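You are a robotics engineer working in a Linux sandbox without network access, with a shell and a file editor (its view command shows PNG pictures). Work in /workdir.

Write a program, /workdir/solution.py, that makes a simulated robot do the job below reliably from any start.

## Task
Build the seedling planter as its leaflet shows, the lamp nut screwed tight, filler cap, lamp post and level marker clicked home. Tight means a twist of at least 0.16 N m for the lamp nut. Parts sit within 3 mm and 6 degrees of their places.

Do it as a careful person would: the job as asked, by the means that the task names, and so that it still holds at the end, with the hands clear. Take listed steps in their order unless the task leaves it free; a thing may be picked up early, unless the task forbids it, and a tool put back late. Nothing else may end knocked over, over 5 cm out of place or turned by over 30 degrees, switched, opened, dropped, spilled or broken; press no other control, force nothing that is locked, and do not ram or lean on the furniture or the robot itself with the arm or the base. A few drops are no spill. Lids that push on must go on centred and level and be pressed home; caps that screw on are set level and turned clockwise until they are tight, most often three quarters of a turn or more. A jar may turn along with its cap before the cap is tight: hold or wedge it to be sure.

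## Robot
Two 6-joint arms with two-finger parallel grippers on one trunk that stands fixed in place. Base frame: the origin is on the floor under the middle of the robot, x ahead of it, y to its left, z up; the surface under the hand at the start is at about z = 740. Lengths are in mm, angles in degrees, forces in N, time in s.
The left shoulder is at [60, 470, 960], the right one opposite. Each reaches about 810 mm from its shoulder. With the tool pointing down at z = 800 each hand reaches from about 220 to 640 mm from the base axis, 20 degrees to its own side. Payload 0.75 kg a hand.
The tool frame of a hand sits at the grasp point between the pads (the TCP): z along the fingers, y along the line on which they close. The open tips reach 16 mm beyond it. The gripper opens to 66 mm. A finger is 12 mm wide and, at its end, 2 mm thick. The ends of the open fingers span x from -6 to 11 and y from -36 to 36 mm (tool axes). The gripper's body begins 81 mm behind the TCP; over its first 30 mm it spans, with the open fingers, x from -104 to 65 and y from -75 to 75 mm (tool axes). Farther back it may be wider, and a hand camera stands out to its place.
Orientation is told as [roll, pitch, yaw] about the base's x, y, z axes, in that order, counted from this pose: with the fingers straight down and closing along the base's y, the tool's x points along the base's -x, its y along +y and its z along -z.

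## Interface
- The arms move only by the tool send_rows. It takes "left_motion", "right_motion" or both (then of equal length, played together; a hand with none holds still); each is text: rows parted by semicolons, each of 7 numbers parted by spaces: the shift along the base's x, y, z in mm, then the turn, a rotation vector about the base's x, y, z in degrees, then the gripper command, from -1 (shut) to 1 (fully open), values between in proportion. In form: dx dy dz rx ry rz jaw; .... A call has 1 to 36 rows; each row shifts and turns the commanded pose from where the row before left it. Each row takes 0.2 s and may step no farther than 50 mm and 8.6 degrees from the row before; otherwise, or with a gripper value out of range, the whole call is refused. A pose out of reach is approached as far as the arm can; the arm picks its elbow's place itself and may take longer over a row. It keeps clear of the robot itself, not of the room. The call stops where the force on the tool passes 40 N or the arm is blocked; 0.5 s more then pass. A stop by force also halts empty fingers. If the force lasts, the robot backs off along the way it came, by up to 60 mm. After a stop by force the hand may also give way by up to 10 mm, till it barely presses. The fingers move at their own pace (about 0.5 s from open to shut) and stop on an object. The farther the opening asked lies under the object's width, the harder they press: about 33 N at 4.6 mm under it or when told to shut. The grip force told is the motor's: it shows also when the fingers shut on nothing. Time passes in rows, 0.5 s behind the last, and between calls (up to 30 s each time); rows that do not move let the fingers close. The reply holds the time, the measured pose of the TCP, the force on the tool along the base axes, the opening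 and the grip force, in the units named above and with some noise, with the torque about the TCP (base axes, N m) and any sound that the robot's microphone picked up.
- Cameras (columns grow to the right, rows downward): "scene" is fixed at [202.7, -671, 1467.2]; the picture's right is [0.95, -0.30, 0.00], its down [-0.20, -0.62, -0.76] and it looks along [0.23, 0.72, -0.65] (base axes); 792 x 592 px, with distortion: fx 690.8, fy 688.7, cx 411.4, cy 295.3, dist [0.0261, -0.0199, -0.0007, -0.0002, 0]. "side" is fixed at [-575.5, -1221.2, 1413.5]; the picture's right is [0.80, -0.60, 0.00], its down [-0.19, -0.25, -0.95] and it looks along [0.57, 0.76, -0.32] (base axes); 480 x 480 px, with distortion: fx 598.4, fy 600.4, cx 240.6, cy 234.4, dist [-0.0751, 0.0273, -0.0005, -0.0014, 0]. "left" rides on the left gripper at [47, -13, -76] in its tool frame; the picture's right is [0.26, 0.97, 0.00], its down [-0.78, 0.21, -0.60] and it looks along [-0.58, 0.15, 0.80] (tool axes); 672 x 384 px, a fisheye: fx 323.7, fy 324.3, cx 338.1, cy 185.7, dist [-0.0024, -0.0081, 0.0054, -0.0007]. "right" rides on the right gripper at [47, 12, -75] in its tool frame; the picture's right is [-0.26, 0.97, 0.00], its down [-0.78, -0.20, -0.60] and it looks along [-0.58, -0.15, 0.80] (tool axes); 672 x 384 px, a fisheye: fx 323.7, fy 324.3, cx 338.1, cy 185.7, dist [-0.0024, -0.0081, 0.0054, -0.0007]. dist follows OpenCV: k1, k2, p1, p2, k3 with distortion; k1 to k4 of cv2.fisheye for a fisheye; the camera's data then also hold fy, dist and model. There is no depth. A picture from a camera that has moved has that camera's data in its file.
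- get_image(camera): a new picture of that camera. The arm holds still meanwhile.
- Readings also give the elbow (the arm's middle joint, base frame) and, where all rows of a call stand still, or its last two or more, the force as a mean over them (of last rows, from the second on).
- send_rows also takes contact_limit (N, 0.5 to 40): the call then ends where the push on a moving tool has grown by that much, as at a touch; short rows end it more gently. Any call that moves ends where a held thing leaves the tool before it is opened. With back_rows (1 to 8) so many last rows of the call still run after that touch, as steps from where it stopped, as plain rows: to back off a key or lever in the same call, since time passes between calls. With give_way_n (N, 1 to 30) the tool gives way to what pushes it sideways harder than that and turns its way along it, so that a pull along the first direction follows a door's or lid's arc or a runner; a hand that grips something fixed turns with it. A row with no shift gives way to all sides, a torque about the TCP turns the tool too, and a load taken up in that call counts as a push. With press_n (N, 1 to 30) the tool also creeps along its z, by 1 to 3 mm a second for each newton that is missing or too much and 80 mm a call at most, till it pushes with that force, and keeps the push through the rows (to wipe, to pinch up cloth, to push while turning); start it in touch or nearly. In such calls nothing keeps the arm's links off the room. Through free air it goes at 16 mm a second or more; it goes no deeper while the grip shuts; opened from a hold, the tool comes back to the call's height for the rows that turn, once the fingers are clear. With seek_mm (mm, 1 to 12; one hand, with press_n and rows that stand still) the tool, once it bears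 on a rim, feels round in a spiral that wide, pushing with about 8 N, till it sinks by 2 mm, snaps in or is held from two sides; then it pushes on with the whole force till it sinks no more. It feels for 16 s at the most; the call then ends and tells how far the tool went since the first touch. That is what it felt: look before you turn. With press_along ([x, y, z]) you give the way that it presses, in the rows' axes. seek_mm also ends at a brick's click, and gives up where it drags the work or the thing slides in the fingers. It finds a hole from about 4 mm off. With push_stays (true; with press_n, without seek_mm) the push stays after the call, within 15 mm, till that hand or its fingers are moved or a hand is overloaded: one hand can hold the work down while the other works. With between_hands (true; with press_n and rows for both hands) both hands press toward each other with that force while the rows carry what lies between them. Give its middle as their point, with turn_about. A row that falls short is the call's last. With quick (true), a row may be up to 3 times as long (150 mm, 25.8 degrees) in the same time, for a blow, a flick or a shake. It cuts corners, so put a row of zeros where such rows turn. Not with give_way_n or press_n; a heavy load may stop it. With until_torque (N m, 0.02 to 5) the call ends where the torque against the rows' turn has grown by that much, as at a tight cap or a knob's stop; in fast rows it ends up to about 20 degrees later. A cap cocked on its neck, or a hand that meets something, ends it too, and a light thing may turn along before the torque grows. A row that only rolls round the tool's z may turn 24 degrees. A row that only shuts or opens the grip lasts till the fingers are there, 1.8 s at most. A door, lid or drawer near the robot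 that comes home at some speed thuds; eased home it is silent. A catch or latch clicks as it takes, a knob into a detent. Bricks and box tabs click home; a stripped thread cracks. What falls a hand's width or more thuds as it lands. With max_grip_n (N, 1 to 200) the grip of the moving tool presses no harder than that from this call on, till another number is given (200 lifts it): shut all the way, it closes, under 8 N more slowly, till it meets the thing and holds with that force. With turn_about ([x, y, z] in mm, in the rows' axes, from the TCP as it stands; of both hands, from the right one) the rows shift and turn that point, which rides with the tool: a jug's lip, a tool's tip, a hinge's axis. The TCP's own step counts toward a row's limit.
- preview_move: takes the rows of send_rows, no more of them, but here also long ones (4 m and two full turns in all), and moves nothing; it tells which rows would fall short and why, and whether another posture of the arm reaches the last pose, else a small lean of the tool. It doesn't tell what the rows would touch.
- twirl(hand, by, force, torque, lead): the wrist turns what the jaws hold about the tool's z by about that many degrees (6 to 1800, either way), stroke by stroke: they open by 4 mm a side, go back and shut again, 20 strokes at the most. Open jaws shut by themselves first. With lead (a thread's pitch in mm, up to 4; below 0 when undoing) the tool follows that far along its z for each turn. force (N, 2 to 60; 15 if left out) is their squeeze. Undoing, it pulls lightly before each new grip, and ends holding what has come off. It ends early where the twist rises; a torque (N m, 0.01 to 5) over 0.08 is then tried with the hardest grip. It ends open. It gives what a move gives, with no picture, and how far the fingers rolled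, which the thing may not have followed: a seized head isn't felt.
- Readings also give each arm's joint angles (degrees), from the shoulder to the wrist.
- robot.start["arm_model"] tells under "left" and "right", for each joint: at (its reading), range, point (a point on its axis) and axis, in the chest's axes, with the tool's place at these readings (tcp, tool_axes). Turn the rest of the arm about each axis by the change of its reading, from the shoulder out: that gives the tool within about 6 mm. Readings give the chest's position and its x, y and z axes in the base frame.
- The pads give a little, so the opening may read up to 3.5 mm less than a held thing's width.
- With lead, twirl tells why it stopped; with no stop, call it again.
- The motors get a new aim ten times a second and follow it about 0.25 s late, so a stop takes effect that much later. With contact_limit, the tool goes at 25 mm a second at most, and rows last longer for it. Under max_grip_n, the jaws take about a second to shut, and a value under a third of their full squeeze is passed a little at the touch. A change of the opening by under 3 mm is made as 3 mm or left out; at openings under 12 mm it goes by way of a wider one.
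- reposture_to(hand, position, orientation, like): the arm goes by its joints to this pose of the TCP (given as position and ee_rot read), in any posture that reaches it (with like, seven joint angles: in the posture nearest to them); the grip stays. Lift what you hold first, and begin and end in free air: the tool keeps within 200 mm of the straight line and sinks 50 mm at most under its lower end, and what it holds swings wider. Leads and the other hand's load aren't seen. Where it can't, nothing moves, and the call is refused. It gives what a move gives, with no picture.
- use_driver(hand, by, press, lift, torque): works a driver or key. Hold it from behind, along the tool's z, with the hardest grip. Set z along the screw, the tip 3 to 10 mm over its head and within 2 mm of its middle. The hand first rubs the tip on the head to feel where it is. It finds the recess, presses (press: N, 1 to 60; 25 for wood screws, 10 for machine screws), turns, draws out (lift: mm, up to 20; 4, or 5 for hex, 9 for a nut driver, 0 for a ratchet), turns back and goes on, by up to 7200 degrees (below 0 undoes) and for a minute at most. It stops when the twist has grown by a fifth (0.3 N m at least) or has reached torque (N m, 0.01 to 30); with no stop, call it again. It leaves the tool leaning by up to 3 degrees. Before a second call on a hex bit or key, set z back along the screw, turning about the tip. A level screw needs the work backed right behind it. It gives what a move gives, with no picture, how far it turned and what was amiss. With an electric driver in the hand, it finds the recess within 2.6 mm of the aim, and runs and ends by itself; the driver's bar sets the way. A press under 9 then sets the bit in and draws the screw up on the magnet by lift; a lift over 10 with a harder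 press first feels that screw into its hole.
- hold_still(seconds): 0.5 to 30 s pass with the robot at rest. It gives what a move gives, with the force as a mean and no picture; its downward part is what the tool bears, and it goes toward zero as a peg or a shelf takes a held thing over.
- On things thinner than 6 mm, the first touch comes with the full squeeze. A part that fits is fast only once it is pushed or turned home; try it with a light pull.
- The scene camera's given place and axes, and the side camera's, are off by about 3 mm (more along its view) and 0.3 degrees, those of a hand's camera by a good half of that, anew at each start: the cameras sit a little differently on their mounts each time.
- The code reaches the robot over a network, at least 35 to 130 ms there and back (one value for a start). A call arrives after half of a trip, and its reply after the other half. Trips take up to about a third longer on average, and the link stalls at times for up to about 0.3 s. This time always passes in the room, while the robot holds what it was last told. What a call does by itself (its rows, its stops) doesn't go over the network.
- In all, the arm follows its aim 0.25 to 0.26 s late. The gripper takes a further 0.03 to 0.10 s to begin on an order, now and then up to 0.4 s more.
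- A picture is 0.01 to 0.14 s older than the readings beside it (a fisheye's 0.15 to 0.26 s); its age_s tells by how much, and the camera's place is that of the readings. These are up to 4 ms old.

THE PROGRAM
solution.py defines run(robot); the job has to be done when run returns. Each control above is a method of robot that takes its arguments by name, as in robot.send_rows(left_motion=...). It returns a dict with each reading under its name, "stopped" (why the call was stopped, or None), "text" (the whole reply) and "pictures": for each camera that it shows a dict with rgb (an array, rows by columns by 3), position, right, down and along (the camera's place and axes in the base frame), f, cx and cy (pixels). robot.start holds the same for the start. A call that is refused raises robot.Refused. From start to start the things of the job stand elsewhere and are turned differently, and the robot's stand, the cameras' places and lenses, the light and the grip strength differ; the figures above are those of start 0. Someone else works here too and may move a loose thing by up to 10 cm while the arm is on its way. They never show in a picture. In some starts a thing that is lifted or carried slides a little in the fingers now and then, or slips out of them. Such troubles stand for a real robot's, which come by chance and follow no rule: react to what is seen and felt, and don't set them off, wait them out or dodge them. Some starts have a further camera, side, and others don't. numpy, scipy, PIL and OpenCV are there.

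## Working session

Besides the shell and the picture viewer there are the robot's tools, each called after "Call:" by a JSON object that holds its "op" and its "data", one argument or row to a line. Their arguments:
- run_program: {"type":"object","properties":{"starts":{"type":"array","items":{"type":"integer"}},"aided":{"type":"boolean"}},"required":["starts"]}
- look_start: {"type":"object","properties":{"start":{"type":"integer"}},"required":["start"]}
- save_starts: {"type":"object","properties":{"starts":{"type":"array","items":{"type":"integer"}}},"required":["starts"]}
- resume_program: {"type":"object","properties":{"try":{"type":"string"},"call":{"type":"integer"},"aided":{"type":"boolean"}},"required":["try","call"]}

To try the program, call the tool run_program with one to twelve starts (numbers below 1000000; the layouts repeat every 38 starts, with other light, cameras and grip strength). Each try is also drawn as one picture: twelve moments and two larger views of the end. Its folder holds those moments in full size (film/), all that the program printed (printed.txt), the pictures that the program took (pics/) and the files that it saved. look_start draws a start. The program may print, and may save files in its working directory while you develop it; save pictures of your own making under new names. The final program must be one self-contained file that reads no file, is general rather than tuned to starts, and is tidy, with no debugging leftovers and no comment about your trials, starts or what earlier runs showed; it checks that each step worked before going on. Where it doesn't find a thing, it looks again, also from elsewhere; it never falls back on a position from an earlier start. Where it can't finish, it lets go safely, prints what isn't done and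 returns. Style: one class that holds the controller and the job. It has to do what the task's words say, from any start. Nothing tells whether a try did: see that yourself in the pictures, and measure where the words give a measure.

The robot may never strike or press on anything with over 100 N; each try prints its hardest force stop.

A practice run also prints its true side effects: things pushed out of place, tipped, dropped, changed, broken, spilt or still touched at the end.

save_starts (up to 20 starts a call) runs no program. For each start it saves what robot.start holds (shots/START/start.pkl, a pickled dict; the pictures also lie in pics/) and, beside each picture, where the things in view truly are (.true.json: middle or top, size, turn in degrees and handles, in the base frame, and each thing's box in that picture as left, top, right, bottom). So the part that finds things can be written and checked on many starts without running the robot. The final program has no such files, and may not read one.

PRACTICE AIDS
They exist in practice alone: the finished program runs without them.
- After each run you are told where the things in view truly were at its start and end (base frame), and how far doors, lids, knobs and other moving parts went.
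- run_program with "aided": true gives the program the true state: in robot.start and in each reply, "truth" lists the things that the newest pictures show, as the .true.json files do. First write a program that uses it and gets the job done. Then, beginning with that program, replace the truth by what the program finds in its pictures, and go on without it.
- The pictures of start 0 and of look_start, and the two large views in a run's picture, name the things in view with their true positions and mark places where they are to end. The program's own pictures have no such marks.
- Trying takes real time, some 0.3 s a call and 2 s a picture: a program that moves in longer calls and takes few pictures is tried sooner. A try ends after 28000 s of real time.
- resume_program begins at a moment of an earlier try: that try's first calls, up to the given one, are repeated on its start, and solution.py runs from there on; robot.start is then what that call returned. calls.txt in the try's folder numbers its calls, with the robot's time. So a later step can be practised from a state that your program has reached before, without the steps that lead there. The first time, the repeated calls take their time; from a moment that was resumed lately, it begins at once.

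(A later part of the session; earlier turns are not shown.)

```bash
cd /workdir; cat src/5_plan.py
```

```text
    # ------------------------------------------------------------ planning

    def obstacles(self, *but):
        """All that stands about, but for these things."""
        poses = [(t, self.pose(t)) for t in self.things if t.base is not None]
        strip = obstacle(STRIP, upright(0, min([-435] + [pose[1, 3] for _, pose in poses])))
        return [*self.fixtures, strip, *(obstacle(t.model, pose) for t, pose in poses if all(t is not b for b in but))]

    def clearance(self, balls, obstacles):
        """The least distance from these balls (base frame) to the obstacles, up to 30 mm."""
        P, radius, least = balls[:, :3], balls[:, 3], 30.0
        for model, to_model, middle in obstacles:
            near = norm(P - middle) - radius < model.size + least
            if near.any():
                least = min(least, (distance(model.solids, apply(to_model, P[near])) - radius[near]).min())
        return least

    def room(self, hand, tool, balls, obstacles):
        """How clear of the table and the obstacles the forearm and these balls (tool's frame) are."""
        points = forward(hand.shoulder, backward(hand.shoulder, tool))[1]
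        balls = np.vstack([np.c_[apply(tool, balls[:, :3]), balls[:, 3]],
                           np.c_[np.linspace(points[2], points[3], 7), np.full(7, 45)]])
        return min(self.clearance(balls, obstacles), (balls[:, 2] - balls[:, 3]).min() - TABLE)

    def strain(self, hand, *tools):
        """A cost for how near to its limits the arm is at these poses of the tool."""
        worst = 0
        for tool in tools:
            q = backward(self.shoulder(hand), tool) - self.x[hand.slot][:6]
            if (q < LIMITS[0]).any() or (q > LIMITS[1]).any():
                return np.inf
            q = q / DEGREE
            excess = np.array([(q[1] - 58) / 10, (-42 - q[2]) / 18, abs(q[3]) / 70, (32 - q[4]) / 15, (q[4] - 102) / 5,
                               (abs(q[5]) - 150) / 20]).clip(0)
            worst = max(worst, excess @ excess)
        return worst

    def grip_room(self, hand, tool, width, picking, obstacles):
        """How clear the hand is where it picks up or lets go a thing of that width, and on its way from there."""
        opening = min(width + (PICK_SPARE if picking else PLACE_SPARE), 66)
        balls = hand_balls(opening)
        balls[:, 3] -= 6 * (balls[:, 2] > 0)
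        least = self.room(hand, tool, balls, obstacles)
        if least >= 1:
            wide = hand_balls(66 if picking else opening)
            least = min(least, self.room(hand, backed(tool, HOVER / 2), balls, obstacles),
                        *(self.room(hand, lifted(backed(tool, HOVER), rise), wide, obstacles) for rise in (0, 45, 90)))
        return least

    def plan(self, thing, start, goal, how, ignored=None):
        """The best way to carry a thing from start to goal: its cost, the hand, the grasp and the thing's spin at the goal."""
        obstacles, turns, options = self.obstacles(thing, ignored), np.arange(0, 360, 360 // thing.kind.fold), []
        lifts = lifting(thing, start)
        for hand, (rank, (point, yaws, width)), tilt in itertools.product(self.hands, enumerate(thing.kind.grips), how.tilts):
            picks, places = {}, {}
            for yaw in yaws:
                tool, *later = (pose @ grasp(point, yaw, tilt, how.pinch) for pose in [start] + lifts)
                picks[yaw] = self.strain(hand, tool, backed(tool, HOVER), *later) + awkwardness(tool) / 3
            for yaw in np.unique(np.add.outer(yaws, turns) % 360):
                tool = goal @ grasp(point, yaw, tilt, how.pinch)
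                places[yaw] = self.strain(hand, tool, lifted(tool, how.entry + STAGE)) + awkwardness(tool)
            for yaw, spin in itertools.product(yaws, turns):
                cost = picks[yaw] + places[(yaw + spin) % 360] + rank
                if cost < np.inf:
                    options.append((cost + abs(wrap(yaw_of(goal) + spin - yaw_of(start))) / 600,
                                    hand, point, width, tilt, yaw, spin))
        best, rooms = Bag(cost=np.inf), {}
        for cost, hand, point, width, tilt, yaw, spin in sorted(options, key=lambda option: option[0]):
            if cost > best.cost:
                break
            for picking, pose, angle in ((True, start, yaw), (False, lifted(goal, thing.kind.drop), (yaw + spin) % 360)):
                key = picking, hand.name, point, width, tilt, angle
                if key not in rooms:
                    rooms[key] = self.grip_room(hand, pose @ grasp(point, angle, tilt, how.pinch), width, picking, obstacles)
                cost += np.inf if rooms[key] < 1 else (max(8 - rooms[key], 0) / 4) ** 2
            if cost < best.cost:
                best = Bag(cost=cost, hand=hand, grasp=grasp(point, yaw, tilt, how.pinch), spin=upright(0, 0, 0, spin),
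                           width=width)
        return best

    def easiest_shift(self, thing, ignored=None):
        """The least that it costs to lift a thing and set it down again, and by which of the shifts."""
        for how in SHIFTS:
            cost = self.plan(thing, self.pose(thing), self.pose(thing), how, ignored).cost
            if cost < np.inf:
                break
        return cost, how

    def free_seats(self, thing, rest, yaws, kept_clear=()):
        """Poses on the table, well apart from each other and from all else, for a thing to be set down at; the near first."""
        start, obstacles, given = self.pose(thing), self.obstacles(thing) + list(kept_clear), []
        for spot in sorted(PARKING_SPOTS, key=lambda spot: norm(spot - start[:2, 3]) + spot[0]):
            if all(norm(spot - other) > 45 for other in given):
                for seat in (upright(*spot, yaw=yaw) @ rest for yaw in yaws):
                    if self.clearance(points_of(thing.model, seat, 10), obstacles) >= 30:
                        given.append(spot)
                        yield seat

    def raised(self, hand, tool, height):
        """The tool's pose lifted to at least that height, and drawn in as far as the arm's reach asks."""
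        tool = lifted(tool, max(height - tool[2, 3], 0))
        inward = unit((hand.shoulder - tool[:3, 3]) * [1, 1, 0])
        for _ in range(40 * (height > 0)):
            q = backward(self.shoulder(hand), tool) / DEGREE
            if q[2] > -58 and q[4] < 118:
                break
            tool = frame(6 * inward) @ tool
        return tool

    def travel(self, hand, goal):
        """Takes the tool to a true pose, no higher than is needed to pass over what stands between."""
        for other in self.hands:
            if other is not hand and other.out:
                self.rest(other)
        hand.out = True
        start, obstacles, shoulder = self.pose(hand), self.obstacles(hand.held), self.shoulder(hand)
        balls = hand_balls(max(hand.opening, hand.gap))
        if hand.held:
            balls = np.vstack([balls, points_of(hand.held.model, inverse(start) @ self.pose(hand.held))])
        ends = [(tool[:3, 3], self.room(hand, tool, balls, obstacles)) for tool in (start, goal)]

        def lack(q):
            """By how much the hand has too little room; right above the ends it needs hardly more than it has there."""
            tool = forward(shoulder, q)[0]
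            need = min(22, *(room - 1 + norm((tool[:3, 3] - end) * [0.5, 0.5, 0.1]) for end, room in ends))
            return max(need - self.room(hand, tool, balls, obstacles), 0)

        best, heights = Bag(cost=np.inf, lack=np.inf), [0, *np.arange(min(start[2, 3], goal[2, 3]) + 25, 1130, 25)]
        for pair in [*zip(heights, heights), *itertools.permutations(heights[::2], 2)]:
            over = [self.raised(hand, tool, height) for tool, height in zip((start, goal), pair)]
            cost = (over[0][2, 3] + over[1][2, 3]) / 100
            if cost > best.cost or pair[0] != pair[1] and best.lack < 6:
                continue
            up, down = ([backward(shoulder, tool) for tool in straight(*leg)] for leg in ((start, over[0]), (over[1], goal)))
            across = np.linspace(up[-1], down[0], int(abs(down[0] - up[-1]) @ [35, 35, 25, 10, 12, 8]) + 2)
            path = np.vstack([up, across, down])
            beyond = abs(path - path.clip(*LIMITS))
            if (beyond < beyond[[0, -1]].max(0) + OVERRUN).all():
                lacks = [max(map(lack, leg)) for leg in (up, across, down)]
                if cost + sum(lacks) < best.cost:
                    best = Bag(cost=cost + sum(lacks), lack=max(lacks), path=path)
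        if best.lack > 15:
            raise Trouble('no free way for the %s hand' % hand.name)
        errors = np.linspace(hand.q - best.path[0], self.joints(hand, goal) - best.path[-1], len(best.path))
        self.drive(hand, paced(hand.shoulder, best.path + errors))

    def rest(self, hand):
        """Takes a hand out of the other's way."""
        others_out = [other.out for other in self.hands]
        for other in self.hands:
            other.out = False
        self.travel(hand, frame(hand.shoulder * [1, 0.9, 0] + [230, 0, 990]) @ pointing(0, 0))
        for other, out in zip(self.hands, others_out):
            other.out = out and other is not hand

    def view(self, hand, point, distance=300, avoid=()):
        """Takes a hand to where its camera sees a point well, from another side than the directions in avoid."""
        obstacles, balls, here, options = self.obstacles(hand.held), hand_balls(66), hand.q, []
        for yaw, tilt, far in itertools.product(range(-180, 180, 20), (-15, 0, 15, 30), (1, 1.2, 1.45)):
            tool = pointing(yaw, tilt)
            sight = tool[:3, :3] @ unit(np.array([-0.42 if hand.held is None else -0.25, 0, 1]))
            tool[:3, 3] = point - far * distance * sight - tool[:3, :3] @ hand.mount[:3, 3]
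            cost = self.strain(hand, tool)
            if cost < np.inf:
                cost += 4 * (far - 1) + norm(backward(hand.shoulder, tool) - here) / 2 + (tilt / 40) ** 2
                options.append((cost + sum(4 * math.exp(-(norm(sight - s) / 0.35) ** 2) for s in avoid), tool, sight))
        for _, tool, sight in sorted(options, key=lambda option: option[0]):
            if self.room(hand, tool, balls, obstacles) > 25 + 40 * bool(hand.held) and tool[2, 3] > self.floor:
                self.travel(hand, tool)
                return sight
        return None
```

```bash
cd /workdir; cat src/6_job.py
```

```text
    # ------------------------------------------------------------ handling

    def find(self, thing, first=None):
        """Looks for a thing where it last was, then all over the table, and closely wherever something like it shows.

        Once work has begun it may have been knocked over.
        """
        views = [] if thing.base is None else [(self.pose(thing)[:2, 3], far) for far in (250, 300, 330)]
        kin = [self.pose(t)[:2, 3] for t in self.all(thing.name) if t.base is not None] or [WORKPLACES[0][:2, 3]]
        views += [(spot, 280) for spot in SEARCH_SPOTS[norm(SEARCH_SPOTS - np.mean(kin, 0)).argsort()]]
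        sights, followed = [], []
        while views:
            spot, far = views.pop(0)
            hand = min(self.hands, key=lambda h: norm(h.shoulder[:2] - spot) - 80 * h.out)
            hand, first = first or hand, None
            hand.opening = 66
            sights.append(self.view(hand, np.r_[spot, TABLE + 20], far, [s for s in sights[-2:] if s is not None]))
            if sights[-1] is not None and self.look(hand, thing):
                return
            thing.lost = self.workplace is not None
            explained = followed + [apply(self.pose(t), t.model.middle) for t in self.things if t.known and not t.parent]
            hints = [hint for hint in thing.hints if all(norm(hint - place) > 25 for place in explained)]
            if hints and len(followed) < 6:
                followed.append(hints[-1])
                views[:0] = [(hints[-1][:2], far + thing.model.size) for far in (170, 200)]
        raise Trouble('the %s is not to be found' % thing.name)

    def find_missing(self, *things):
        for thing in things:
            if not thing.known:
                self.find(thing)

    def pick(self, thing, way):
        """Grips a thing by a planned way, aiming anew from just above it."""
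        hand, planned, rest = way.hand, self.pose(thing), thing.rest
        hand.opening = 66
        self.travel(hand, backed(planned @ way.grasp, HOVER))
        for _ in range(3):
            if not self.look(hand, thing):
                self.lose(thing)
                raise Trouble('the %s is not where it was' % thing.name)
            shift = difference(planned, self.pose(thing))
            if norm(shift[:3]) > 20 or norm(shift[3:]) > 15 * DEGREE or thing.rest is not rest:
                raise Trouble('the %s has been moved' % thing.name)
            above = backed(self.pose(thing) @ way.grasp, HOVER)
            if norm(difference(self.pose(hand), above)[:2]) < 6:
                break
            self.glide(hand, above)
        tool = self.pose(thing) @ way.grasp
        hand.opening = min(way.width + PICK_SPARE, 66)
        self.glide(hand, backed(tool, 22))
        self.glide(hand, backed(tool, 3), 8)
        self.settle(hand, tool, PINCH, 0.9)
        base = inverse(self.pose(hand)) @ self.pose(thing)
        self.grip(hand, 0, thing.kind.squeeze)
        if abs(hand.gap - way.width + 1.5) > 4:
            self.let_go(hand, way.width + PICK_SPARE)
            self.lose(thing)
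            raise Trouble('the %s was missed' % thing.name)
        base[1, 3] -= apply(base @ way.grasp, PINCH)[1]
        self.put(thing, hand, base, [1, 0.5, 1, 0.8, 1, 1.2])
        hand.held, hand.holds = thing, []

    def take(self, thing, way):
        """Grips a thing, lifts it clear, and sees how it sits in the fingers."""
        hand = way.hand
        self.pick(thing, way)
        self.note_load(hand, thing.model.size / 200)
        for tool in [pose @ inverse(thing.base) for pose in lifting(thing, self.pose(thing))]:
            self.glide(hand, tool, free=False)
        self.look(hand, thing)

    def let_go(self, hand, opening):
        """Opens the fingers and draws them back."""
        hand.held = None
        self.note_load(hand, 0)
        self.grip(hand, min(opening, 66))
        self.glide(hand, backed(self.pose(hand), 45), 14, free=False)

    def tool_for(self, hand, parent, seat, rise):
        """The tool's pose that holds its thing at a seat in the parent's frame, but higher by rise."""
        held = hand.held
        return self.pose(parent) @ lifted(seat, rise) @ inverse(held.base @ nudge(self.x[held.slot]))

    def miss(self, thing, parent, seat):
        """Where a thing is from its seat."""
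        return difference(self.pose(parent) @ seat, self.pose(thing))

    def set_down(self, hand, seat):
        """Sets the held thing down at a free seat on the table."""
        thing = hand.held
        self.travel(hand, self.tool_for(hand, None, seat, 20))
        self.look(hand, thing)
        self.glide(hand, self.tool_for(hand, None, seat, -1.5), 7, free=False)
        self.put_on_table(thing, self.pose(thing), thing.kind.parked, 2, 3)
        self.let_go(hand, hand.gap + PICK_SPARE)

    def park(self, thing, kept_clear, onward=None):
        """Moves a thing to a free seat, if need be one from which it is easily taken to its onward fitting."""
        start = self.pose(thing)
        least, how = self.easiest_shift(thing)
        yaws = yaw_of(start) + np.arange(0, 360 // thing.kind.fold, 45 if thing.model.size > 60 else 360)
        for seat in itertools.islice(self.free_seats(thing, thing.kind.parked, yaws, kept_clear), 60 * (least < np.inf)):
            if onward is None or self.plan(thing, seat, self.goal(onward), onward).cost < EASY:
                way = self.plan(thing, start, seat, how)
                if way.cost < least + 3:
                    self.take(thing, way)
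                    self.set_down(way.hand, seat @ way.spin)
                    return True
        return False

    def free_hand(self, hand):
        """Sets down what a hand holds."""
        thing = hand.held
        if thing.name == 'trough':
            self.put_on_table(thing, self.pose(thing), STANDING, 8, 5)
            return self.let_go(hand, 30)
        obstacles, as_held = self.obstacles(thing), frame(R=self.pose(thing)[:3, :3])
        for rest in (thing.kind.parked, lifted(as_held, -apply(as_held, thing.model.P)[:, 2].min())):
            options = []
            for seat in itertools.islice(self.free_seats(thing, rest, range(0, 360, 30)), 300):
                tool = self.tool_for(hand, None, seat, 0)
                options.append((self.strain(hand, tool, lifted(tool, 40)) + awkwardness(tool) + len(options) / 200, tool, seat))
            for cost, tool, seat in sorted(options, key=lambda option: option[0]):
                if cost < np.inf and self.grip_room(hand, tool, hand.gap, True, obstacles) > 2:
                    return self.set_down(hand, seat)
        raise Trouble('no place to set the %s down' % thing.name)

    # ------------------------------------------------------------ the trough

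    def survey(self):
        """Finds the cameras' mounts and the parts, from scratch."""
        self.x, self.P = 0 * self.x, self.prior.copy()
        for thing in self.things:
            thing.known, thing.vanished, thing.base = False, False, None
        for hand in self.hands:
            hand.mount = fit_mount(self.photograph(hand), hand.mount, hand.gap)
            self.look(hand)
        for hand, spots in zip(self.hands[::-1], SURVEY[::-1]):
            for spot in spots:
                if self.view(hand, np.r_[spot, TABLE + 20]) is not None:
                    self.look(hand)
        if self.the('trough').vanished:
            raise Trouble('the pictures do not agree on where the trough is')

    def find_all(self):
        """Seeks the parts not yet seen, and notes what is to be kept clear of: the post's holder, and the leaflet.

        The leaflet stands behind the trough; where its edges are not made out, the room behind the trough is avoided.
        """
        self.find_missing(*self.things)
        leaflet, behind = self.new_thing('leaflet', LEAFLET), self.pose(self.the('trough'))[:3, 3] + [160, 0, 0]
        hand, sights = self.hands[0], []
        while len(sights) < 3 and not leaflet.known:
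            sights.append(self.view(hand, behind - [130, 0, 0], 300, [s for s in sights if s is not None]))
            self.try_places(self.photograph(hand), hand, leaflet,
                            [(frame(behind + [x, y, 0]) @ LEAFLET_SLOPE, LEAFLET_SLOPE)
                             for x in (-15, 15) for y in range(-90, 91, 30)], LEAFLET.sure, 0.4)
        self.fixtures.append(obstacle(leaflet.model, self.pose(leaflet) if leaflet.known else frame(behind) @ LEAFLET_SLOPE))
        self.fixtures.append(obstacle(shape(HOLDER), self.pose(self.the('post'))))
        self.floor, self.workplace = 0, max(WORKPLACES, key=lambda pose: min(self.trough_room(pose), 20))

    def trough_room(self, pose):
        """How clear of the large parts the trough would be at a pose."""
        P = self.the('trough').model.P
        P = apply(pose, P[P[:, 2] > 55][::3] * [1, 1, 0.2])
        return self.clearance(np.c_[P, 0 * P[:, 0]], self.obstacles(*[t for t in self.things if t.name not in ('deck', 'head')]))

    def trough_route(self, start, point, target):
        """The roomiest way to tow a point of the trough to a target."""
        first, last = apply(start, point)[:2], target[:2]
        share, routes = np.linspace(0, 1, int(norm(last - first) / 12) + 3)[1:, None], []
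        for bow in (0, -0.06, 0.06, -0.12, 0.12, -0.18, 0.18):
            aside = 4 * bow * share * (1 - share) * (last - first)[::-1] * [-1, 1]
            route = towed(start, point, first + share * (last - first) + aside)
            routes.append((sum(min(self.trough_room(T) - 14, 0) for T in route) - abs(bow), route))
        return max(routes, key=lambda entry: entry[0])[1]

    def clear_way(self, route):
        """Sets aside the small parts that the trough would meet on a route, and the nut if the post would stand by it."""
        for thing in self.things:
            corridor = [obstacle(self.the('trough').model, T) for T in route]
            if thing.name == 'nut':
                corridor.append(obstacle(ELBOW_ROOM, route[-1] @ upright(*SOCKET, 0)))
            foot = np.r_[self.pose(thing)[:2, 3], TABLE + 3, thing.model.hi[0]]
            if thing.model.size < 60 and not thing.parent and self.clearance(foot[None], corridor) < 18:
                if not thing.known:
                    self.find(thing)
                    raise Trouble('the %s has been moved' % thing.name)
                self.park(thing, corridor)

    def tow(self, grip, route):
        """Pinches the trough's wall and draws it along a route; the wrist follows its swing. Returns whether a hand could."""
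        trough, best, (point, yaws, width) = self.the('trough'), Bag(cost=np.inf), grip
        if norm(difference(route[0], self.pose(trough))[:3]) > 10:
            raise Trouble('the trough has been moved')
        obstacles = self.obstacles(trough)
        for hand, yaw, tilt in itertools.product(self.hands, yaws, TILTS[:7]):
            held = grasp(point, yaw, tilt)
            tools = [backed(route[0] @ held, HOVER)] + [T @ held for T in route[::4] + route[-1:]]
            cost = self.strain(hand, *tools) + (tilt / 25) ** 2
            if cost < best.cost and min(self.room(hand, tool, hand_balls(25), obstacles) for tool in tools) > 8:
                best = Bag(cost=cost, hand=hand, grasp=held, width=width)
        if best.cost == np.inf:
            return False
        hand = best.hand
        self.pick(trough, best)
        tools = [self.tool_for(hand, None, T, 0) for T in route]
        self.drive(hand, paced(hand.shoulder, np.array([self.joints(hand, tool) for tool in tools]), 25), free=False)
        blocked = hand.stopped
        if not blocked:
            self.drive(hand, [2 * self.joints(hand, tools[-1]) - hand.q], free=False)
        self.put_on_table(trough, self.pose(trough), STANDING, 8, 5)
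        self.let_go(hand, 30)
        self.find(trough, hand)
        if blocked:
            raise Trouble('the trough is held up')
        return True

    def fetch_trough(self, tolerance=12):
        """Tows the trough, end by end, to where both arms reach all of it; from too far off, by its side at first."""
        trough = self.the('trough')
        *ends, side = trough.kind.grips
        for _ in range(7):
            self.find_missing(trough)
            start = self.pose(trough)
            tows = []
            for grip in ends:
                here, target = tows[-1][1][-1] if tows else start, apply(self.workplace, grip[0])
                if norm(apply(here, grip[0]) - target) > tolerance:
                    tows.append((grip, self.trough_route(here, grip[0], target)))
            if not tows:
                return
            self.clear_way([start] + [T for _, route in tows for T in route])
            if not self.tow(*tows[0]):
                nearer = apply(start, side[0]) + 80 * unit(self.workplace[:3, 3] - start[:3, 3])
                route = self.trough_route(start, side[0], nearer)
                self.clear_way(route)
                if not self.tow(side, route):
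                    raise Trouble('no way to tow the trough')

    # ------------------------------------------------------------ fitting parts

    def goal(self, how):
        return self.pose(self.the(how.parent)) @ how.seat

    def guides(self, parent):
        """A parent, and the large parts that are fitted to it and so show where it is."""
        return [parent] + [t for t in self.things if t.parent is parent and t.done and t.model.size > 100]

    def aim_held(self, hand, parent):
        """Looks at the held thing, which may have slid in the fingers, and at what it is to go into."""
        self.look(hand, hand.held, *self.guides(parent))
        if not any(guide.seen for guide in self.guides(parent)):
            raise Trouble('the %s is not seen' % parent.name)

    def bear(self, hand, stages):
        """Moves the held thing through stages of (true pose, force at its foot, rows); the joints' give makes the force."""
        held, path, q = hand.held, [], hand.q
        in_tool = held.base @ nudge(self.x[held.slot])
        for pose, force, rows in stages:
            goal = self.joints(hand, pose @ inverse(in_tool))
            tool, points, axes = forward(hand.shoulder, goal)
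            goal = goal + COMPLIANCE * torques(points, axes, (tool @ in_tool)[:3, 3], force)
            path += list(np.linspace(q, goal, rows + 1)[1:])
            q = goal
        return self.drive(hand, path, free=False)

    def lead_in(self, hand, parent, seat, how, attempt):
        """Starts the held thing in its seat. If it is to lean, one side dips in first and feels its way to the wall.

        Each attempt takes another side; a thing that goes in level is then aimed a little toward that side.
        """
        thing, foot = hand.held, hand.held.model.lo[2] * UP
        balls, obstacles = hand_balls(hand.gap), self.obstacles(thing)
        slack = -np.sign(how.reach) * how.slack if how.lean else 1.3 * (attempt > 0)

        def leaning(side, shift, rise, share=1.0):
            tipped = frame(shift * side + rise * UP + foot, turn(share * how.lean * np.cross(UP, side))) @ frame(-foot)
            return seat @ frame(how.entry * UP) @ tipped

        def cost(side):
            tool = self.tool_for(hand, parent, leaning(side, slack, 0), 0)
            return self.strain(hand, tool) + max(6 - self.room(hand, tool, balls, obstacles), 0)

        sides = sorted(((cost(side), side) for side in np.c_[unit(QUADRANTS), np.zeros(4)]), key=lambda entry: entry[0])
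        if sides[0][0] > 14:
            raise Trouble('the %s sits badly in the fingers' % thing.name)
        sides = [side for rating, side in sides if rating < sides[0][0] + 4]
        side = sides[attempt % len(sides)]
        above = self.tool_for(hand, parent, leaning(side, slack, abs(how.reach) * how.lean + 4), 0)
        self.glide(hand, above, 8)
        self.settle(hand, above, apply(inverse(self.pose(hand)) @ self.pose(thing), foot), 0.9)
        place = self.pose(parent)
        toward = np.sign(how.reach) * (place @ seat)[:3, :3] @ side
        stages = [(leaning(side, slack, 0), -2 * UP, 3), (leaning(side, 0, 0), 3 * toward - 2 * UP, 4),
                  (leaning(side, 0, -2, 0.6), 2 * toward - 2 * UP, 2), (leaning(side, 0, -4, 0), -2 * UP, 3)]
        if not how.lean:
            stages = [(leaning(side, slack, -5), -1.5 * UP, 4)]
        self.bear(hand, [(place @ pose, force, rows) for pose, force, rows in stages])

    def push(self, hand, force):
        """Presses the held thing straight down, harder and harder up to about that force, until it snaps in."""
        pose = self.pose(hand.held)
        for share in np.linspace(0.2, 1, 6):
            if self.snaps or not self.bear(hand, [(pose, -share * force * UP, 1)]):
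                break
        self.bear(hand, [(self.pose(hand.held), 0 * UP, 1)])

    def insert(self, hand, parent, seat, how):
        """Lowers the held thing into its seat and clicks it home; where it lands on the rim, it is lifted and aimed anew."""
        thing = hand.held
        self.snaps = 0
        for attempt in range(5):
            self.travel(hand, self.tool_for(hand, parent, seat, how.entry + STAGE))
            self.aim_held(hand, parent)
            self.lead_in(hand, parent, seat, how, attempt)
            self.look(hand, thing, *self.guides(parent))
            miss = self.miss(thing, parent, seat)
            if not self.snaps and (miss[2] > how.entry - 2 or norm(miss[3:5]) > 6 * DEGREE):
                continue
            if not self.snaps:
                goal, down = self.pose(parent) @ lifted(seat, thing.kind.drop), -1.5 * UP * (not thing.kind.drop)
                shakes = [*np.c_[QUADRANTS[[0, 1, 3, 2]], -np.ones(4)] * how.shake, 0] if how.shake else []
                self.bear(hand, [(goal, down, 4)] + [(goal, down + shake, 2) for shake in shakes])
            if how.force:
                self.push(hand, how.force)
            if self.snaps if how.force else self.miss(thing, parent, seat)[2] < thing.kind.drop + 0.35 * how.entry + 1.8:
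                return
        raise Trouble('the %s does not go in' % thing.name)

    def put_in_seat(self, thing, how):
        self.put(thing, self.the(how.parent), how.seat, [0.8, 0.8, 0.8, 1.2, 1.2, 1.2 * (thing.kind.fold < 24)])

    def check_seat(self, hand, thing, how):
        """Sees that a thing sits in its seat; if in doubt, from another side too."""
        parent, sights = thing.parent, [self.pose(hand)[:3, 2]]
        for again, least in ((True, 0.62), (False, 0.56)):
            self.look(hand, thing, *self.guides(parent))
            miss = self.miss(thing, parent, how.seat)
            if self.snaps if how.force else thing.seen > least and ((norm(miss[:3]), norm(miss[3:5])) < how.play).all():
                return
            if again:
                hand.opening = 66
                self.view(hand, apply(self.pose(thing), thing.model.middle), 170, sights)
                self.put_in_seat(thing, how)
        if not thing.seen:
            self.lose(thing)
        raise Trouble('the %s does not sit in its place' % thing.name)

    def make_handy(self, thing, how):
        """Brings a thing nearer, or else sets aside the neighbour that keeps the hand from it. Returns whether either went."""
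        if self.park(thing, [], how):
            return True
        start = self.pose(thing)
        around = [obstacle(ELBOW_ROOM, upright(*start[:2, 3]))]
        loose = [t for t in self.things if t is not thing and not t.parent and t.name != 'trough']
        for other in sorted(loose, key=lambda t: norm(self.pose(t)[:3, 3] - start[:3, 3]))[:3]:
            if self.easiest_shift(thing, other)[0] < np.inf:
                if not other.known:
                    self.find(other)
                    return True
                if self.park(other, around, FITTINGS['post'][0] if other.name == 'post' else None):
                    return True
        return False

    def choose(self, name, how):
        """The loose part of that name that is best taken to its seat next, and the way to do it."""
        for moves in range(4):
            loose, options = [t for t in self.all(name) if not t.done], []
            self.find_missing(self.the('trough'), *loose)
            loose.sort(key=lambda t: min(norm(h.shoulder - self.pose(t)[:3, 3]) for h in self.hands))
            for thing in [t for t in loose if t.parent] or loose:
                options.append((thing, self.plan(thing, self.pose(thing), self.goal(how), how)))
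                if options[-1][1].cost < EASY:
                    return options[-1]
            thing, way = min(options, key=lambda option: option[1].cost)
            if moves == 3 or way.cost < EASY + 3 * moves or not self.make_handy(thing, how):
                break
        if way.cost == np.inf:
            raise Trouble('no way to carry the %s' % name)
        return thing, way

    def confirm(self, name, number):
        """Sees that a part which may have been jostled is still in its seat; an empty seat is filled anew."""
        thing = next((t for t in self.all(name) if t.done and t.number == number), None)
        if thing is None:
            self.fit_in(name, number)
        elif self.jostled:
            hand, thing.done = max(self.hands, key=lambda hand: hand.out), False
            hand.opening = 66
            self.view(hand, apply(self.pose(thing), thing.model.middle), 190)
            self.check_seat(hand, thing, FITTINGS[name][number])
            thing.done, self.jostled = True, False

    def fit_in(self, name, number):
        """Takes a part from where it is to the seat of that number."""
        how = FITTINGS[name][number]
        loose = [t for t in self.all(name) if not t.done]
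        self.find_missing(*loose)
        if name in BENEATH and all(norm(difference(self.goal(how), self.pose(t))[:2]) > 35 for t in loose):
            self.confirm(BENEATH[name], number)
        if not self.the('deck').parent:
            self.fetch_trough(35)
        thing, way = self.choose(name, how)
        hand, parent = way.hand, self.the(how.parent)
        self.take(thing, way)
        self.jostled = True
        try:
            self.insert(hand, parent, how.seat @ way.spin, how)
        except Trouble:
            # A part that slips out right above its seat may well have dropped into it.
            if hand.held or norm(self.miss(thing, parent, how.seat)[:2]) > 12:
                raise
        self.put_in_seat(thing, how)
        self.let_go(hand, way.width + PLACE_SPARE)
        self.check_seat(hand, thing, how)
        thing.done, thing.number, self.jostled = True, number, False

    def wind(self, hand):
        """Turns the gripped nut clockwise through one stroke, and in small steps once it resists. Returns whether it is tight."""
        twists = [0, 0]
        while hand.q[5] < STROKE - 12 * DEGREE and len(twists) < 40:
            if max(twists[-2:]) < 0.12:
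                self.roll(hand, STROKE - 8 * DEGREE, until_torque=0.08)
            self.roll(hand, hand.q[5] + 8 * DEGREE)
            twists.append(hand.twist)
            if np.mean(twists[-2:]) > TIGHT:
                return True
        return False

    def tighten(self):
        """Screws the lamp nut down, stroke by stroke, until it is tight on the lamp head."""
        nut, head = self.the('nut'), self.the('head')

        def centred(hand):
            tool = frame(apply(self.pose(nut), 20.5 * UP), self.pose(nut.parent)[:3, :3]) @ pointing(0, 0)
            return tool @ frame(R=turn((0, 0, hand.q[5] - self.joints(hand, tool)[5])))

        hand = min(self.hands, key=lambda hand: self.strain(hand, centred(hand)))
        hand.opening = 46
        self.travel(hand, backed(centred(hand), 25))
        for _ in range(14):
            self.roll(hand, -STROKE)
            self.put(nut, nut.parent, frame(self.miss(nut, nut.parent, STANDING)[2] * UP), [0.4, 0.4, 1.5, 0.5, 0.5, 0])
            if not self.look(hand, nut, head) and not nut.seen:
                raise Trouble('the nut is not seen on the post')
            self.settle(hand, centred(hand), PINCH, 0.8)
            self.grip(hand, 0)
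            tight = hand.gap > 24 and self.wind(hand) and hand.gap > 24
            self.grip(hand, 46)
            if tight:
                self.let_go(hand, 46)
                self.loosen(head, [0.3, 0.3, 0.3, 2, 2, 2])
                self.loosen(nut, [0, 0, 1.5, 0, 0, 0])
                self.look(hand, nut, head)
                if self.miss(nut, head, frame(head.model.hi[2] * UP))[2] > 3:
                    raise Trouble('the nut binds above the lamp head')
                return
        raise Trouble('the nut does not get tight')

    # ------------------------------------------------------------ the job

    def insist(self, step, *arguments):
        """Does a step; after a trouble the hands are freed, and it is tried again."""
        for tries_left in range(5, -1, -1):
            try:
                for hand in self.hands:
                    if hand.held:
                        self.free_hand(hand)
                return step(*arguments)
            except Trouble as trouble:
                print('Trouble: %s.' % trouble)
                if not tries_left:
                    raise

    def withdraw(self):
        """Lets go of all, and takes the hands clear."""
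        for hand in sorted(self.hands, key=lambda hand: not hand.out):
            try:
                self.insist(self.rest, hand)
            except Trouble:
                print('The %s hand could not be taken clear.' % hand.name)

    def build(self):
        steps = [('look over the table', self.survey), ('find the parts', self.find_all), ('fetch the trough', self.fetch_trough),
                 *[('fit the ' + name, self.fit_in, name, number) for name in FITTINGS for number in range(KINDS[name].count)],
                 ('tighten the nut', self.tighten)]
        try:
            while steps:
                self.insist(*steps[0][1:])
                del steps[0]
            print('The planter is built.')
        except Trouble:
            print('Not done: %s.' % ', '.join(step[0] for step in steps))
        self.withdraw()


def run(robot):
    Builder(robot).build()
```

```bash
cd /workdir; cat src/4_class.py
```

```text
class Trouble(Exception):
    """A step did not work."""


class Builder:
    """The controller and the job."""

    def __init__(self, robot):
        self.robot = robot
        self.x, self.P = np.zeros(0), np.zeros((0, 0))
        self.hands = [self.new_hand(name) for name in MOUNTS]
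        self.things = [self.new_thing(name, kind) for name, kind in KINDS.items() for _ in range(kind.count)]
        self.prior, self.fixtures = self.P.copy(), list(SURROUNDINGS)
        self.floor, self.snaps, self.workplace, self.jostled = 960, 0, None, False
        self.read(robot.start)
        for hand in self.hands:
            self.reckon_aim(hand)
            hand.looked = hand.q

    def new_hand(self, name):
        """An arm's state. Its errors are: joint offsets, their sag under weight, the base's shift, and a local rest."""
        start = self.robot.start
        points = np.add(start['arm_model'][name]['point'], start['chest position'])
        errors = np.r_[np.array([0.6, 0.7, 0.7, 3, 2.5, 3]) * DEGREE, np.array([0, 0.06, 0.06, 0.3, 0.3, 0]) * DEGREE,
                       7, 5, 4, LOCAL_ERROR]
        return Bag(name=name, shoulder=np.r_[points[0, :2], points[1, 2]], slot=self.new_states(errors),
                   mount=MOUNTS[name], tables=[], opening=66.0, held=None, holds=[], out=True, stopped=None, astray=0,
                   side=np.zeros(6), lag=np.r_[-300 * COMPLIANCE, FRICTION, np.zeros(13)],
                   lag_doubt=np.diag(np.r_[120 * COMPLIANCE, 0.3 * FRICTION, LOCAL_LAG, np.zeros(7)] ** 2))

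    def new_thing(self, name, kind):
        """A thing's state. It is at base in its parent's frame; on the table it has no parent, and one of its rests.

        Seen is the score of its fit in the last picture, or 0, and sightings count the plain views that have borne it out.
        Hints are the places where something like it has shown while it was missing.
        """
        return Bag(name=name, kind=kind, model=kind.model, slot=self.new_states(np.zeros(6)), parent=None, base=None,
                   rest=STANDING, known=False, vanished=False, lost=False, seen=0, sightings=0, hints=[], done=False, number=None)

    def all(self, name):
        return [thing for thing in self.things if thing.name == name]

    def the(self, name):
        return self.all(name)[0]

    # ------------------------------------------------------------ driving

    def read(self, reply):
        self.snaps += 'snap' in (reply.get('heard') or '')
        for hand in self.hands:
            R = Rotation.from_euler('xyz', reply[hand.name + '_ee_rot'], degrees=True).as_matrix() * [-1, 1, -1]
            hand.q = backward(hand.shoulder, frame(reply[hand.name + '_position'], R))
            hand.gap = reply[hand.name + '_finger_gap']
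            hand.twist = -R[:, 2] @ reply[hand.name + '_ft_torque']

    def lag_terms(self, hand, q, side):
        """What the joints trail their aims by, term by term: the arm's weight, friction, a local rest, and the load."""
        tool, points, axes = forward(hand.shoulder, q)
        load = COMPLIANCE * torques(points, axes, tool[:3, 3], UP)
        return np.c_[np.diag(weight_on_joints(hand.shoulder, q)), np.diag(side), np.eye(6), load, np.zeros((6, 6))]

    def aim_for(self, hand, q, side):
        return q + self.lag_terms(hand, q, side) @ hand.lag

    def reckon_aim(self, hand):
        """Takes the commanded pose from the readings, as is needed whenever the robot itself has set it."""
        hand.aim = forward(hand.shoulder, self.aim_for(hand, hand.q, np.zeros(6)))[0]
        hand.lag_doubt[19:] = hand.lag_doubt[:, 19:] = 0
        hand.lag_doubt[19:, 19:] = np.diag(np.repeat([7, 0.8 * DEGREE], 3) ** 2)

    def note_load(self, hand, weight):
        hand.lag[18] = weight
        hand.lag_doubt[18] = hand.lag_doubt[:, 18] = 0
        hand.lag_doubt[18, 18] = (weight / 2) ** 2

    def learn_lag(self, hand, moved, way):
        """Refines the lag's terms, and the commanded pose, by where the moved joints have come to rest."""
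        kept = np.ones(25)
        kept[12:18] = math.exp(-way / 0.3 - 0.02)
        hand.lag *= kept
        hand.lag_doubt *= np.outer(kept, kept)
        hand.lag_doubt[6:18, 6:18] += np.diag(np.r_[0.06 * FRICTION, LOCAL_LAG] ** 2) * (1 - kept[12] ** 2)
        tool, points, axes = forward(hand.shoulder, hand.q)
        by_pose = np.linalg.inv(np.c_[np.cross(axes, tool[:3, 3] - points), axes @ tool[:3, :3]].T)[moved]
        H = np.c_[self.lag_terms(hand, hand.q, hand.side)[moved, :19], -by_pose]
        noise = by_pose @ np.diag(np.repeat([0.2, 0.15 * DEGREE], 3) ** 2) @ by_pose.T + np.eye(len(H)) * (0.02 * DEGREE) ** 2
        surprise = (backward(hand.shoulder, hand.aim) - self.aim_for(hand, hand.q, hand.side))[moved]
        spread = H @ hand.lag_doubt @ H.T + noise
        # A joint that rests far from where it should has stuck or met something, and counts for little.
        spread += np.diag(np.maximum(surprise ** 2 - 6 * spread.diagonal(), 0))
        gain = hand.lag_doubt @ H.T @ np.linalg.inv(spread)
        hand.lag += gain @ surprise
        hand.lag_doubt -= gain @ H @ hand.lag_doubt
        hand.aim = frame(hand.lag[19:22]) @ hand.aim @ frame(R=turn(hand.lag[22:]))
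        hand.lag[19:] = 0

    def send(self, hand, aims, row_turn=8.5, **options):
        """Sends the commanded pose through these joint angles. Returns whether all rows ran."""
        rows = []
        for aim in aims:
            goal = forward(hand.shoulder, aim)[0]
            step = np.r_[goal[:3, 3] - hand.aim[:3, 3], hand.aim[:3, :3] @ difference(hand.aim, goal)[3:] / DEGREE]
            n = int(max(norm(step[:3]) / 49, norm(step[3:]) / row_turn)) + 1
            rows += [' '.join('%.4f' % v for v in (*step / n, hand.opening / 33 - 1))] * n
            hand.aim = goal
        for i in range(0, len(rows), 36):
            try:
                reply = self.robot.send_rows(**{hand.name + '_motion': ';'.join(rows[i:i + 36])}, **options)
            except self.robot.Refused as refusal:
                self.reckon_aim(hand)
                raise Trouble('a move of the %s hand was refused (%s)' % (hand.name, refusal))
            self.read(reply)
            hand.stopped = reply['stopped']
            whole = not reply['stopped'] and 'out of reach' not in reply['text']
            if not whole:
                self.reckon_aim(hand)
            if hand.held:
                self.check_hold(hand)
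            if not whole:
                return False
        return True

    def check_hold(self, hand):
        """Notes by the fingers' gap that the held thing has slipped out, or has slid down and hangs by its thinner top."""
        thing, top = hand.held, hand.held.model.parts[-1]
        pinched = apply(inverse(thing.base @ nudge(self.x[thing.slot])), PINCH)[2]
        if hand.gap < 2:
            hand.held = None
            self.note_load(hand, 0)
            self.lose(thing)
            raise Trouble('the %s slipped out' % thing.name)
        if hand.gap < top.hi[0] - top.lo[0] and pinched < top.lo[2]:
            slide = frame((pinched - (top.lo[2] + top.hi[2]) / 2) * UP)
            self.put(thing, hand, thing.base @ nudge(self.x[thing.slot]) @ slide, [3, 0.3, 3, 0.5, 1.5, 10])
            hand.holds = []
            raise Trouble('the %s has slid down in the fingers' % thing.name)

    def drive(self, hand, path, free=True):
        """Moves along a path of joint angles, a row each, with each joint's aim ahead of it by its lag."""
        start, at, aims = hand.q, hand.q, []
        for q in path:
            moves = abs(q - at) > 0.025 * DEGREE
            side = np.where(moves, np.sign(q - at), hand.side)
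            if not aims and (side != hand.side).any():
                aims.append(self.aim_for(hand, at, side))
            hand.side, at = side, np.where(moves, q, at)
            aims.append(self.aim_for(hand, at, side))
        whole = self.send(hand, aims + aims[-1:])
        off = norm(difference(*(forward(hand.shoulder, q)[0] for q in (hand.q, at)))[:3])
        if free and len(path) > 7:
            # Where one long move after another ends far off, the commanded pose is not what it is taken to be.
            hand.astray = hand.astray + 1 if off > 9 else 0
            if hand.astray > 1:
                self.reckon_aim(hand)
        if free and (hand.stopped or off > 35):
            raise Trouble('the %s hand was held up' % hand.name)
        if whole and free and (at != start).any():
            self.learn_lag(hand, at != start, norm(at - start))
        return whole

    def glide(self, hand, goal, step=12.0, free=True):
        """Moves the tool straight to a true pose, step mm a row, and slower at the end."""
        start = self.pose(hand)
        way = difference(start, goal)
        n = int(max(norm(way[:3]), 150 * norm(way[3:])) / step) + 1
        shares = np.r_[np.arange(1, n) / n, 1 - 0.3 / n, 1] if n > 1 else [1]
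        return self.drive(hand, [self.joints(hand, start @ nudge(way * share)) for share in shares], free)

    def settle(self, hand, goal, point, tolerance):
        """Brings the tool to a true pose until its point is within tolerance, sideways, of its place or rests on something."""
        for attempt in range(4):
            here = self.pose(hand)
            miss = apply(goal, point) - apply(here, point)
            near = norm(miss * [1, 1, 0.3]) < tolerance and norm(difference(here, goal)[3:]) < (0.3 + tolerance) * DEGREE
            if near or attempt and miss[2] < -7:
                break
            self.glide(hand, goal)

    def roll(self, hand, angle, **options):
        """Rolls the tool to that angle of its last joint; the other joints are aimed at the middle of their friction."""
        if hand.side[:5].any():
            hand.side = np.zeros(6)
            self.send(hand, [self.aim_for(hand, hand.q, hand.side)])
        aim = backward(hand.shoulder, hand.aim)
        aims = np.linspace(aim, np.r_[aim[:5], angle], int(abs(angle - aim[5]) / (20 * DEGREE)) + 2)
        self.send(hand, [*aims[1:], aims[-1]], 24, **options)

    def grip(self, hand, opening, squeeze=200):
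        hand.opening = opening
        self.send(hand, [backward(hand.shoulder, hand.aim)] * 3, max_grip_n=squeeze)

    # ------------------------------------------------------------ where things are

    def new_states(self, spreads):
        n = len(self.x)
        self.x, self.P = np.r_[self.x, 0 * spreads], block_diag(self.P, np.diag(spreads ** 2))
        return slice(n, len(self.x))

    def locate(self, node):
        """The true pose of a hand or thing, and how the filter's states nudge it in the base frame."""
        if node is None:
            return np.eye(4), np.zeros((6, len(self.x)))
        x = self.x[node.slot]
        if hasattr(node, 'shoulder'):
            sag = weight_on_joints(node.shoulder, node.q)
            T, points, axes = forward(self.shoulder(node), node.q + x[:6] + sag * x[6:12])
            T, twists = T @ nudge(x[15:]), np.c_[np.cross(points, axes), axes].T
            J = np.zeros((6, len(self.x)))
            J[:, node.slot] = np.c_[twists, twists * sag, np.eye(6, 3), adjoint(T)]
        else:
            T, J = self.locate(node.parent)
            T = T @ node.base @ nudge(x)
            J[:, node.slot] += adjoint(T)
        return T, J

    def pose(self, node):
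        return self.locate(node)[0]

    def shoulder(self, hand):
        """Where an arm's shoulder truly is."""
        return hand.shoulder + self.x[hand.slot][12:15]

    def joints(self, hand, tool):
        """The readings at which the tool truly has this pose."""
        x = self.x[hand.slot]
        q = backward(self.shoulder(hand), tool @ inverse(nudge(x[15:]))) - x[:6]
        return q - weight_on_joints(hand.shoulder, q) * x[6:12]

    def put(self, thing, parent, base, spreads, rest=STANDING):
        """Notes that a thing is at base in its parent's frame, to within spreads (mm, degrees)."""
        thing.parent, thing.base, thing.rest, thing.known = parent, base, rest, True
        thing.model = thing.kind.standing if parent is None and rest is STANDING else thing.kind.model
        self.x[thing.slot] = self.P[thing.slot] = self.P[:, thing.slot] = 0
        self.loosen(thing, spreads)

    def ground(self, thing, pose):
        """How high above the table a lost thing would rest at a place: there it may be in the trough or on the deck."""
        trough, deck = self.the('trough'), self.the('deck')
        if not thing.lost or thing.model.size > 100 or (abs(difference(self.pose(trough), pose)[:2]) > (145, 60)).any():
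            return 0
        return 66.5 if deck.done else 6

    def put_on_table(self, thing, pose, rest, shift, yaw, leaning=False):
        """Notes that a thing rests below pose, to within a shift and a yaw. Above the table it may always be leaning."""
        place = pose @ inverse(rest)
        level, turns = self.ground(thing, place), thing.kind.fold < 24 or lean_of(rest) > 1
        self.put(thing, None, upright(*place[:2, 3], TABLE + level, yaw_of(place)) @ rest,
                 [shift, shift, *((4, 8, 8) if level or leaning else (0.3, 0.1, 0.1)), yaw * turns], rest)

    def lose(self, thing):
        """Notes that a thing has gone from where it was put, and may have fallen over."""
        thing.lost = True
        self.put_on_table(thing, self.pose(thing), thing.kind.parked, 20, 0)
        thing.known = False

    def loosen(self, thing, spreads):
        """Adds doubt to a thing's pose: in its upright axes, but for a held thing in the tool's, about the pinch."""
        about = inverse(thing.base) @ frame(PINCH) if hasattr(thing.parent, 'shoulder') else inverse(thing.rest)
        A = adjoint(about) * np.array(spreads) * [1, 1, 1, DEGREE, DEGREE, DEGREE]
        self.P[thing.slot, thing.slot] += A @ A.T

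    def relative(self, hand, thing):
        """A thing's pose in a hand camera's frame, and how the filter's states nudge it."""
        (tool, by_hand), (T, by_thing) = self.locate(hand), self.locate(thing)
        return inverse(tool @ hand.mount) @ T, adjoint(inverse(T)) @ (by_thing - by_hand)

    def absorb(self, hand, thing, found):
        """Updates the filter with a fit."""
        centred = adjoint(frame(thing.model.middle))
        floor = centred @ np.diag(FIT_ERROR ** 2) @ centred.T
        prior = self.x
        for _ in range(3):
            pose, J = self.relative(hand, thing)
            gain = self.P @ J.T @ np.linalg.inv(np.eye(6) + found.weights @ (J @ self.P @ J.T + floor))
            self.x = prior + gain @ (found.pull + found.weights @ (difference(pose, found.pose) + J @ (self.x - prior)))
        self.P = self.P - gain @ found.weights @ J @ self.P
        self.P = (self.P + self.P.T) / 2
        thing.seen = found.score

    # ------------------------------------------------------------ looking

    def photograph(self, hand):
        data = self.robot.get_image(camera=hand.name)['pictures'][hand.name]
        pic = picture(data, hand.mount, hand.gap)
        usual = np.median(hand.tables, 0) if hand.tables else np.array([4.8, -0.27, 0.03])
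        table = table_colour(pic, usual, (0.05, 0.06) if hand.tables else (0.5, 0.1))
        if table is not None:
            hand.tables.append(table)
            usual = np.r_[table[0], np.median(hand.tables, 0)[1:]]
        develop(pic, usual)
        return pic

    def match(self, pic, hand, thing, farthest=np.inf):
        """Fits a thing's model to a picture, from where the filter expects it."""
        pose, J = self.relative(hand, thing)
        middle = apply(pose, thing.model.middle)
        if norm(middle) > 520 + thing.model.size or middle[2] < -thing.model.size:
            return None
        others = []
        for other in self.things:
            if other.known and other is not thing:
                place = self.relative(hand, other)[0]
                there = apply(place, other.model.middle)
                if norm(unit(there) - unit(middle)) < other.model.size / norm(there) + thing.model.size / norm(middle):
                    others.append((other.model, place))
        return fit(pic, thing.model, pose, J @ self.P @ J.T, others, farthest)

    def refit(self, pic, hand, thing, spreads, bases):
        """Fits a thing where it should be, or else wherever it is plainly seen within spreads of one of the bases."""
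        found = max((self.match(pic, hand, thing, farthest) for farthest in (4, np.inf)), key=lambda f: f.score if f else 0)
        best = found, thing.base, self.P.copy()
        score, hits = (found.score, found.support * found.count) if found else (0, 0)
        self.loosen(thing, spreads)
        for base in bases:
            if score > thing.kind.sure + (0.15 if base is bases[0] else -0.1):
                break
            thing.base = base
            found = self.match(pic, hand, thing)
            if found:
                if (found.score > max(0.9 * thing.kind.sure, score + 0.15) and found.contrast > 0.3 * thing.kind.sure
                        and found.support * found.count > max(15, 1.15 * hits)):
                    best = found, thing.base, self.P
                score, hits = max(score, found.score), max(hits, found.support * found.count)
        found, thing.base, self.P = best
        if found and found.score > 0.15 + 0.3 * thing.kind.sure:
            self.absorb(hand, thing, found)

    def follow_held(self, pic, hand, thing):
        """A held thing is where it was in an earlier picture that shows it at the same pixels; else it is fitted anew.

        It may have slid down in the fingers, and the long post may have swung between them.
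        """
        now = grain(pic)
        for before, base in hand.holds:
            if unmoved(before, now):
                self.put(thing, hand, base, [0.3, 0.2, 0.4, 0.3, 0.5, 0.3])
                thing.seen = 1
                return
        self.loosen(thing, [1, 0.2, 1.5, 0.4, 1.5, 0.4])
        if thing.name == 'post':
            self.follow_swing(pic, hand, thing)
            return self.refit(pic, hand, thing, [4, 0.5, 5, 1, 8, 1], [swung(thing.base, a) for a in (0, 20, -20, 40, -40)])
        self.refit(pic, hand, thing, [2.5, 0.5, 2.5, 1, 3, 1], [frame(-4 * self.pose(hand)[2, :3]) @ thing.base])
        if thing.seen:
            shown = silhouette(pic, thing.model, self.relative(hand, thing)[0]) & pic.free
            hand.holds.append((now * shown[..., None], thing.base @ nudge(self.x[thing.slot])))

    def follow_swing(self, pic, hand, thing):
        """A degree counts at a long thing's foot, so of many small swings the one is taken that fits most of its edges."""
        base, hits = thing.base, {}
        for swing in np.arange(-9, 9.1, 1.5):
            thing.base = swung(base, swing)
            found = self.match(pic, hand, thing)
            hits[swing] = (found.hits if found and found.hits > 0.45 * len(found.edges.P) else 0) - abs(swing)
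        thing.base = swung(base, max(hits, key=hits.get))

    def follow_lying(self, pic, hand, thing, wanted):
        """Fits a thing on the table; one that ought to show well and doesn't is no longer known.

        A weak or partial fit may lie in a wrong place, so it counts only where the thing is closely known already.
        """
        self.loosen(thing, [0.3, 0.3, 0.02, 0.01, 0.01, 0.1])
        found, sure = self.match(pic, hand, thing), thing.kind.sure
        if found is None:
            return
        plain_view = found.share > 0.8 and not wanted
        if found.score > (sure - 0.15 if plain_view else 0.25 + 0.35 * sure):
            if wanted or found.doubt < 20 or found.share > 0.6 and found.score > sure + 0.1:
                self.absorb(hand, thing, found)
                thing.sightings += plain_view and found.score > sure
        elif found.score < 0.5 * sure and found.share > 0.5 or plain_view and not thing.sightings:
            if norm(found.pose[:3, 3]) < 380:
                thing.known, thing.vanished = False, True

    def look(self, hand, *wanted):
        """Takes a picture, follows the wanted things and those on the table, and seeks the missing ones.

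        Returns whether all wanted things were seen.
        """
        pic = self.photograph(hand)
        local = slice(hand.slot.stop - 6, hand.slot.stop)
        kept = math.exp(-norm(hand.q - hand.looked) / 0.5 - 0.02)
        hand.looked = hand.q
        self.x[local] *= kept
        self.P[local] *= kept
        self.P[:, local] *= kept
        self.P[local, local] += np.diag(LOCAL_ERROR ** 2) * (1 - kept ** 2)
        for thing in self.things:
            thing.seen = 0
        for thing in wanted:
            if thing is hand.held:
                self.follow_held(pic, hand, thing)
            elif thing.parent:
                self.refit(pic, hand, thing, [3, 3, 5, 6, 6, 3 * (thing.kind.fold < 24)], [thing.base])
            elif thing.known:
                self.follow_lying(pic, hand, thing, True)
        for thing in sorted(self.things, key=lambda thing: thing.kind.count):
            if thing.known and not thing.parent and all(thing is not other for other in wanted):
                self.follow_lying(pic, hand, thing, False)
        # The best fits are taken first: they set the arm's errors right, and explain what others might be mistaken for.
        missing = [(thing, len(thing.hints)) for thing in self.things if not thing.known]
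        for margin in (0.25, 0):
            for thing, hints_before in missing:
                if not thing.known and (margin or len(thing.hints) > hints_before):
                    self.discover(pic, hand, thing, thing.kind.sure + margin)
        return all(thing.seen for thing in wanted)

    def discover(self, pic, hand, thing, least):
        """Seeks a thing where it last was, and among the pixels that no known thing explains; if lost, on the trough too.

        The foot of any black part may pass for the nut, so the nut gives way to a part that is found in its place.
        """
        nut, places = self.the('nut'), [] if thing.base is None else [(self.pose(thing), thing.rest)]
        for level in {0, self.ground(thing, self.pose(self.the('trough'))) if thing.lost else 0}:
            unknown = pic.free.copy()
            for other in self.things:
                if other.known and other is not nut and not (level and other.name in ('trough', 'deck')):
                    unknown &= ~silhouette(pic, other.model, self.relative(hand, other)[0])
            for rest in [STANDING, *thing.kind.rests * thing.lost]:
                fold = 1 if lean_of(rest) > 1 else thing.kind.fold
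                model = thing.kind.standing if rest is STANDING else thing.kind.model
                yaws = [0] if fold == 24 else np.arange(0, 360 / fold, 22.5 if model.size < 60 else 6 if thing.lost else 12)
                rests = [upright(0, 0, TABLE + level, yaw) @ rest for yaw in yaws]
                places += [(guess, rest) for guess in guesses(pic, self.pose(hand) @ hand.mount, model, rests, unknown)
                           if self.ground(thing, guess @ inverse(rest)) == level]
        self.try_places(pic, hand, thing, places, least)
        if thing.known and thing is not nut and nut.known and not nut.parent:
            nut.known = norm(difference(self.pose(nut), self.pose(thing))[:3]) > 20

    def try_places(self, pic, hand, thing, places, least, share=0.6):
        """Fits a thing from each of these (pose, rest) on the table; takes the best with at least that score and share seen.

        An outline may fit in several ways, such as end for end; a way that meets far more edges rules out the others.
        """
        last, fits = (None if thing.base is None else self.pose(thing), thing.rest, thing.model), []
        for (pose, rest), leaning in itertools.product(places, range(1 + thing.lost)):
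            self.put_on_table(thing, pose, rest, 8, 8, leaning)
            found = self.match(pic, hand, thing)
            if found and found.score > thing.kind.sure - 0.3:
                found.score -= 0.1 * leaning
                found.middle, found.start = apply(found.pose, thing.model.middle), (pose, rest, 20, 15, leaning)
                fits.append(found)
        fits.sort(key=lambda found: 0.15 * (lean_of(found.start[1]) > 1) - found.score)
        thing.known, self.x[thing.slot], (thing.base, thing.rest, thing.model) = False, 0, last
        thing.hints += [apply(self.pose(hand) @ hand.mount, found.middle) for found in fits[::-1]]
        for found in fits:
            rival = max(other.hits for other in fits if norm(other.middle - found.middle) < thing.model.size / 2)
            if found.score > least and found.share > share and found.count > 20 and found.hits > 0.75 * rival:
                self.put_on_table(thing, *found.start)
                thing.sightings, thing.hints = 0, []
                return self.absorb(hand, thing, found)
```

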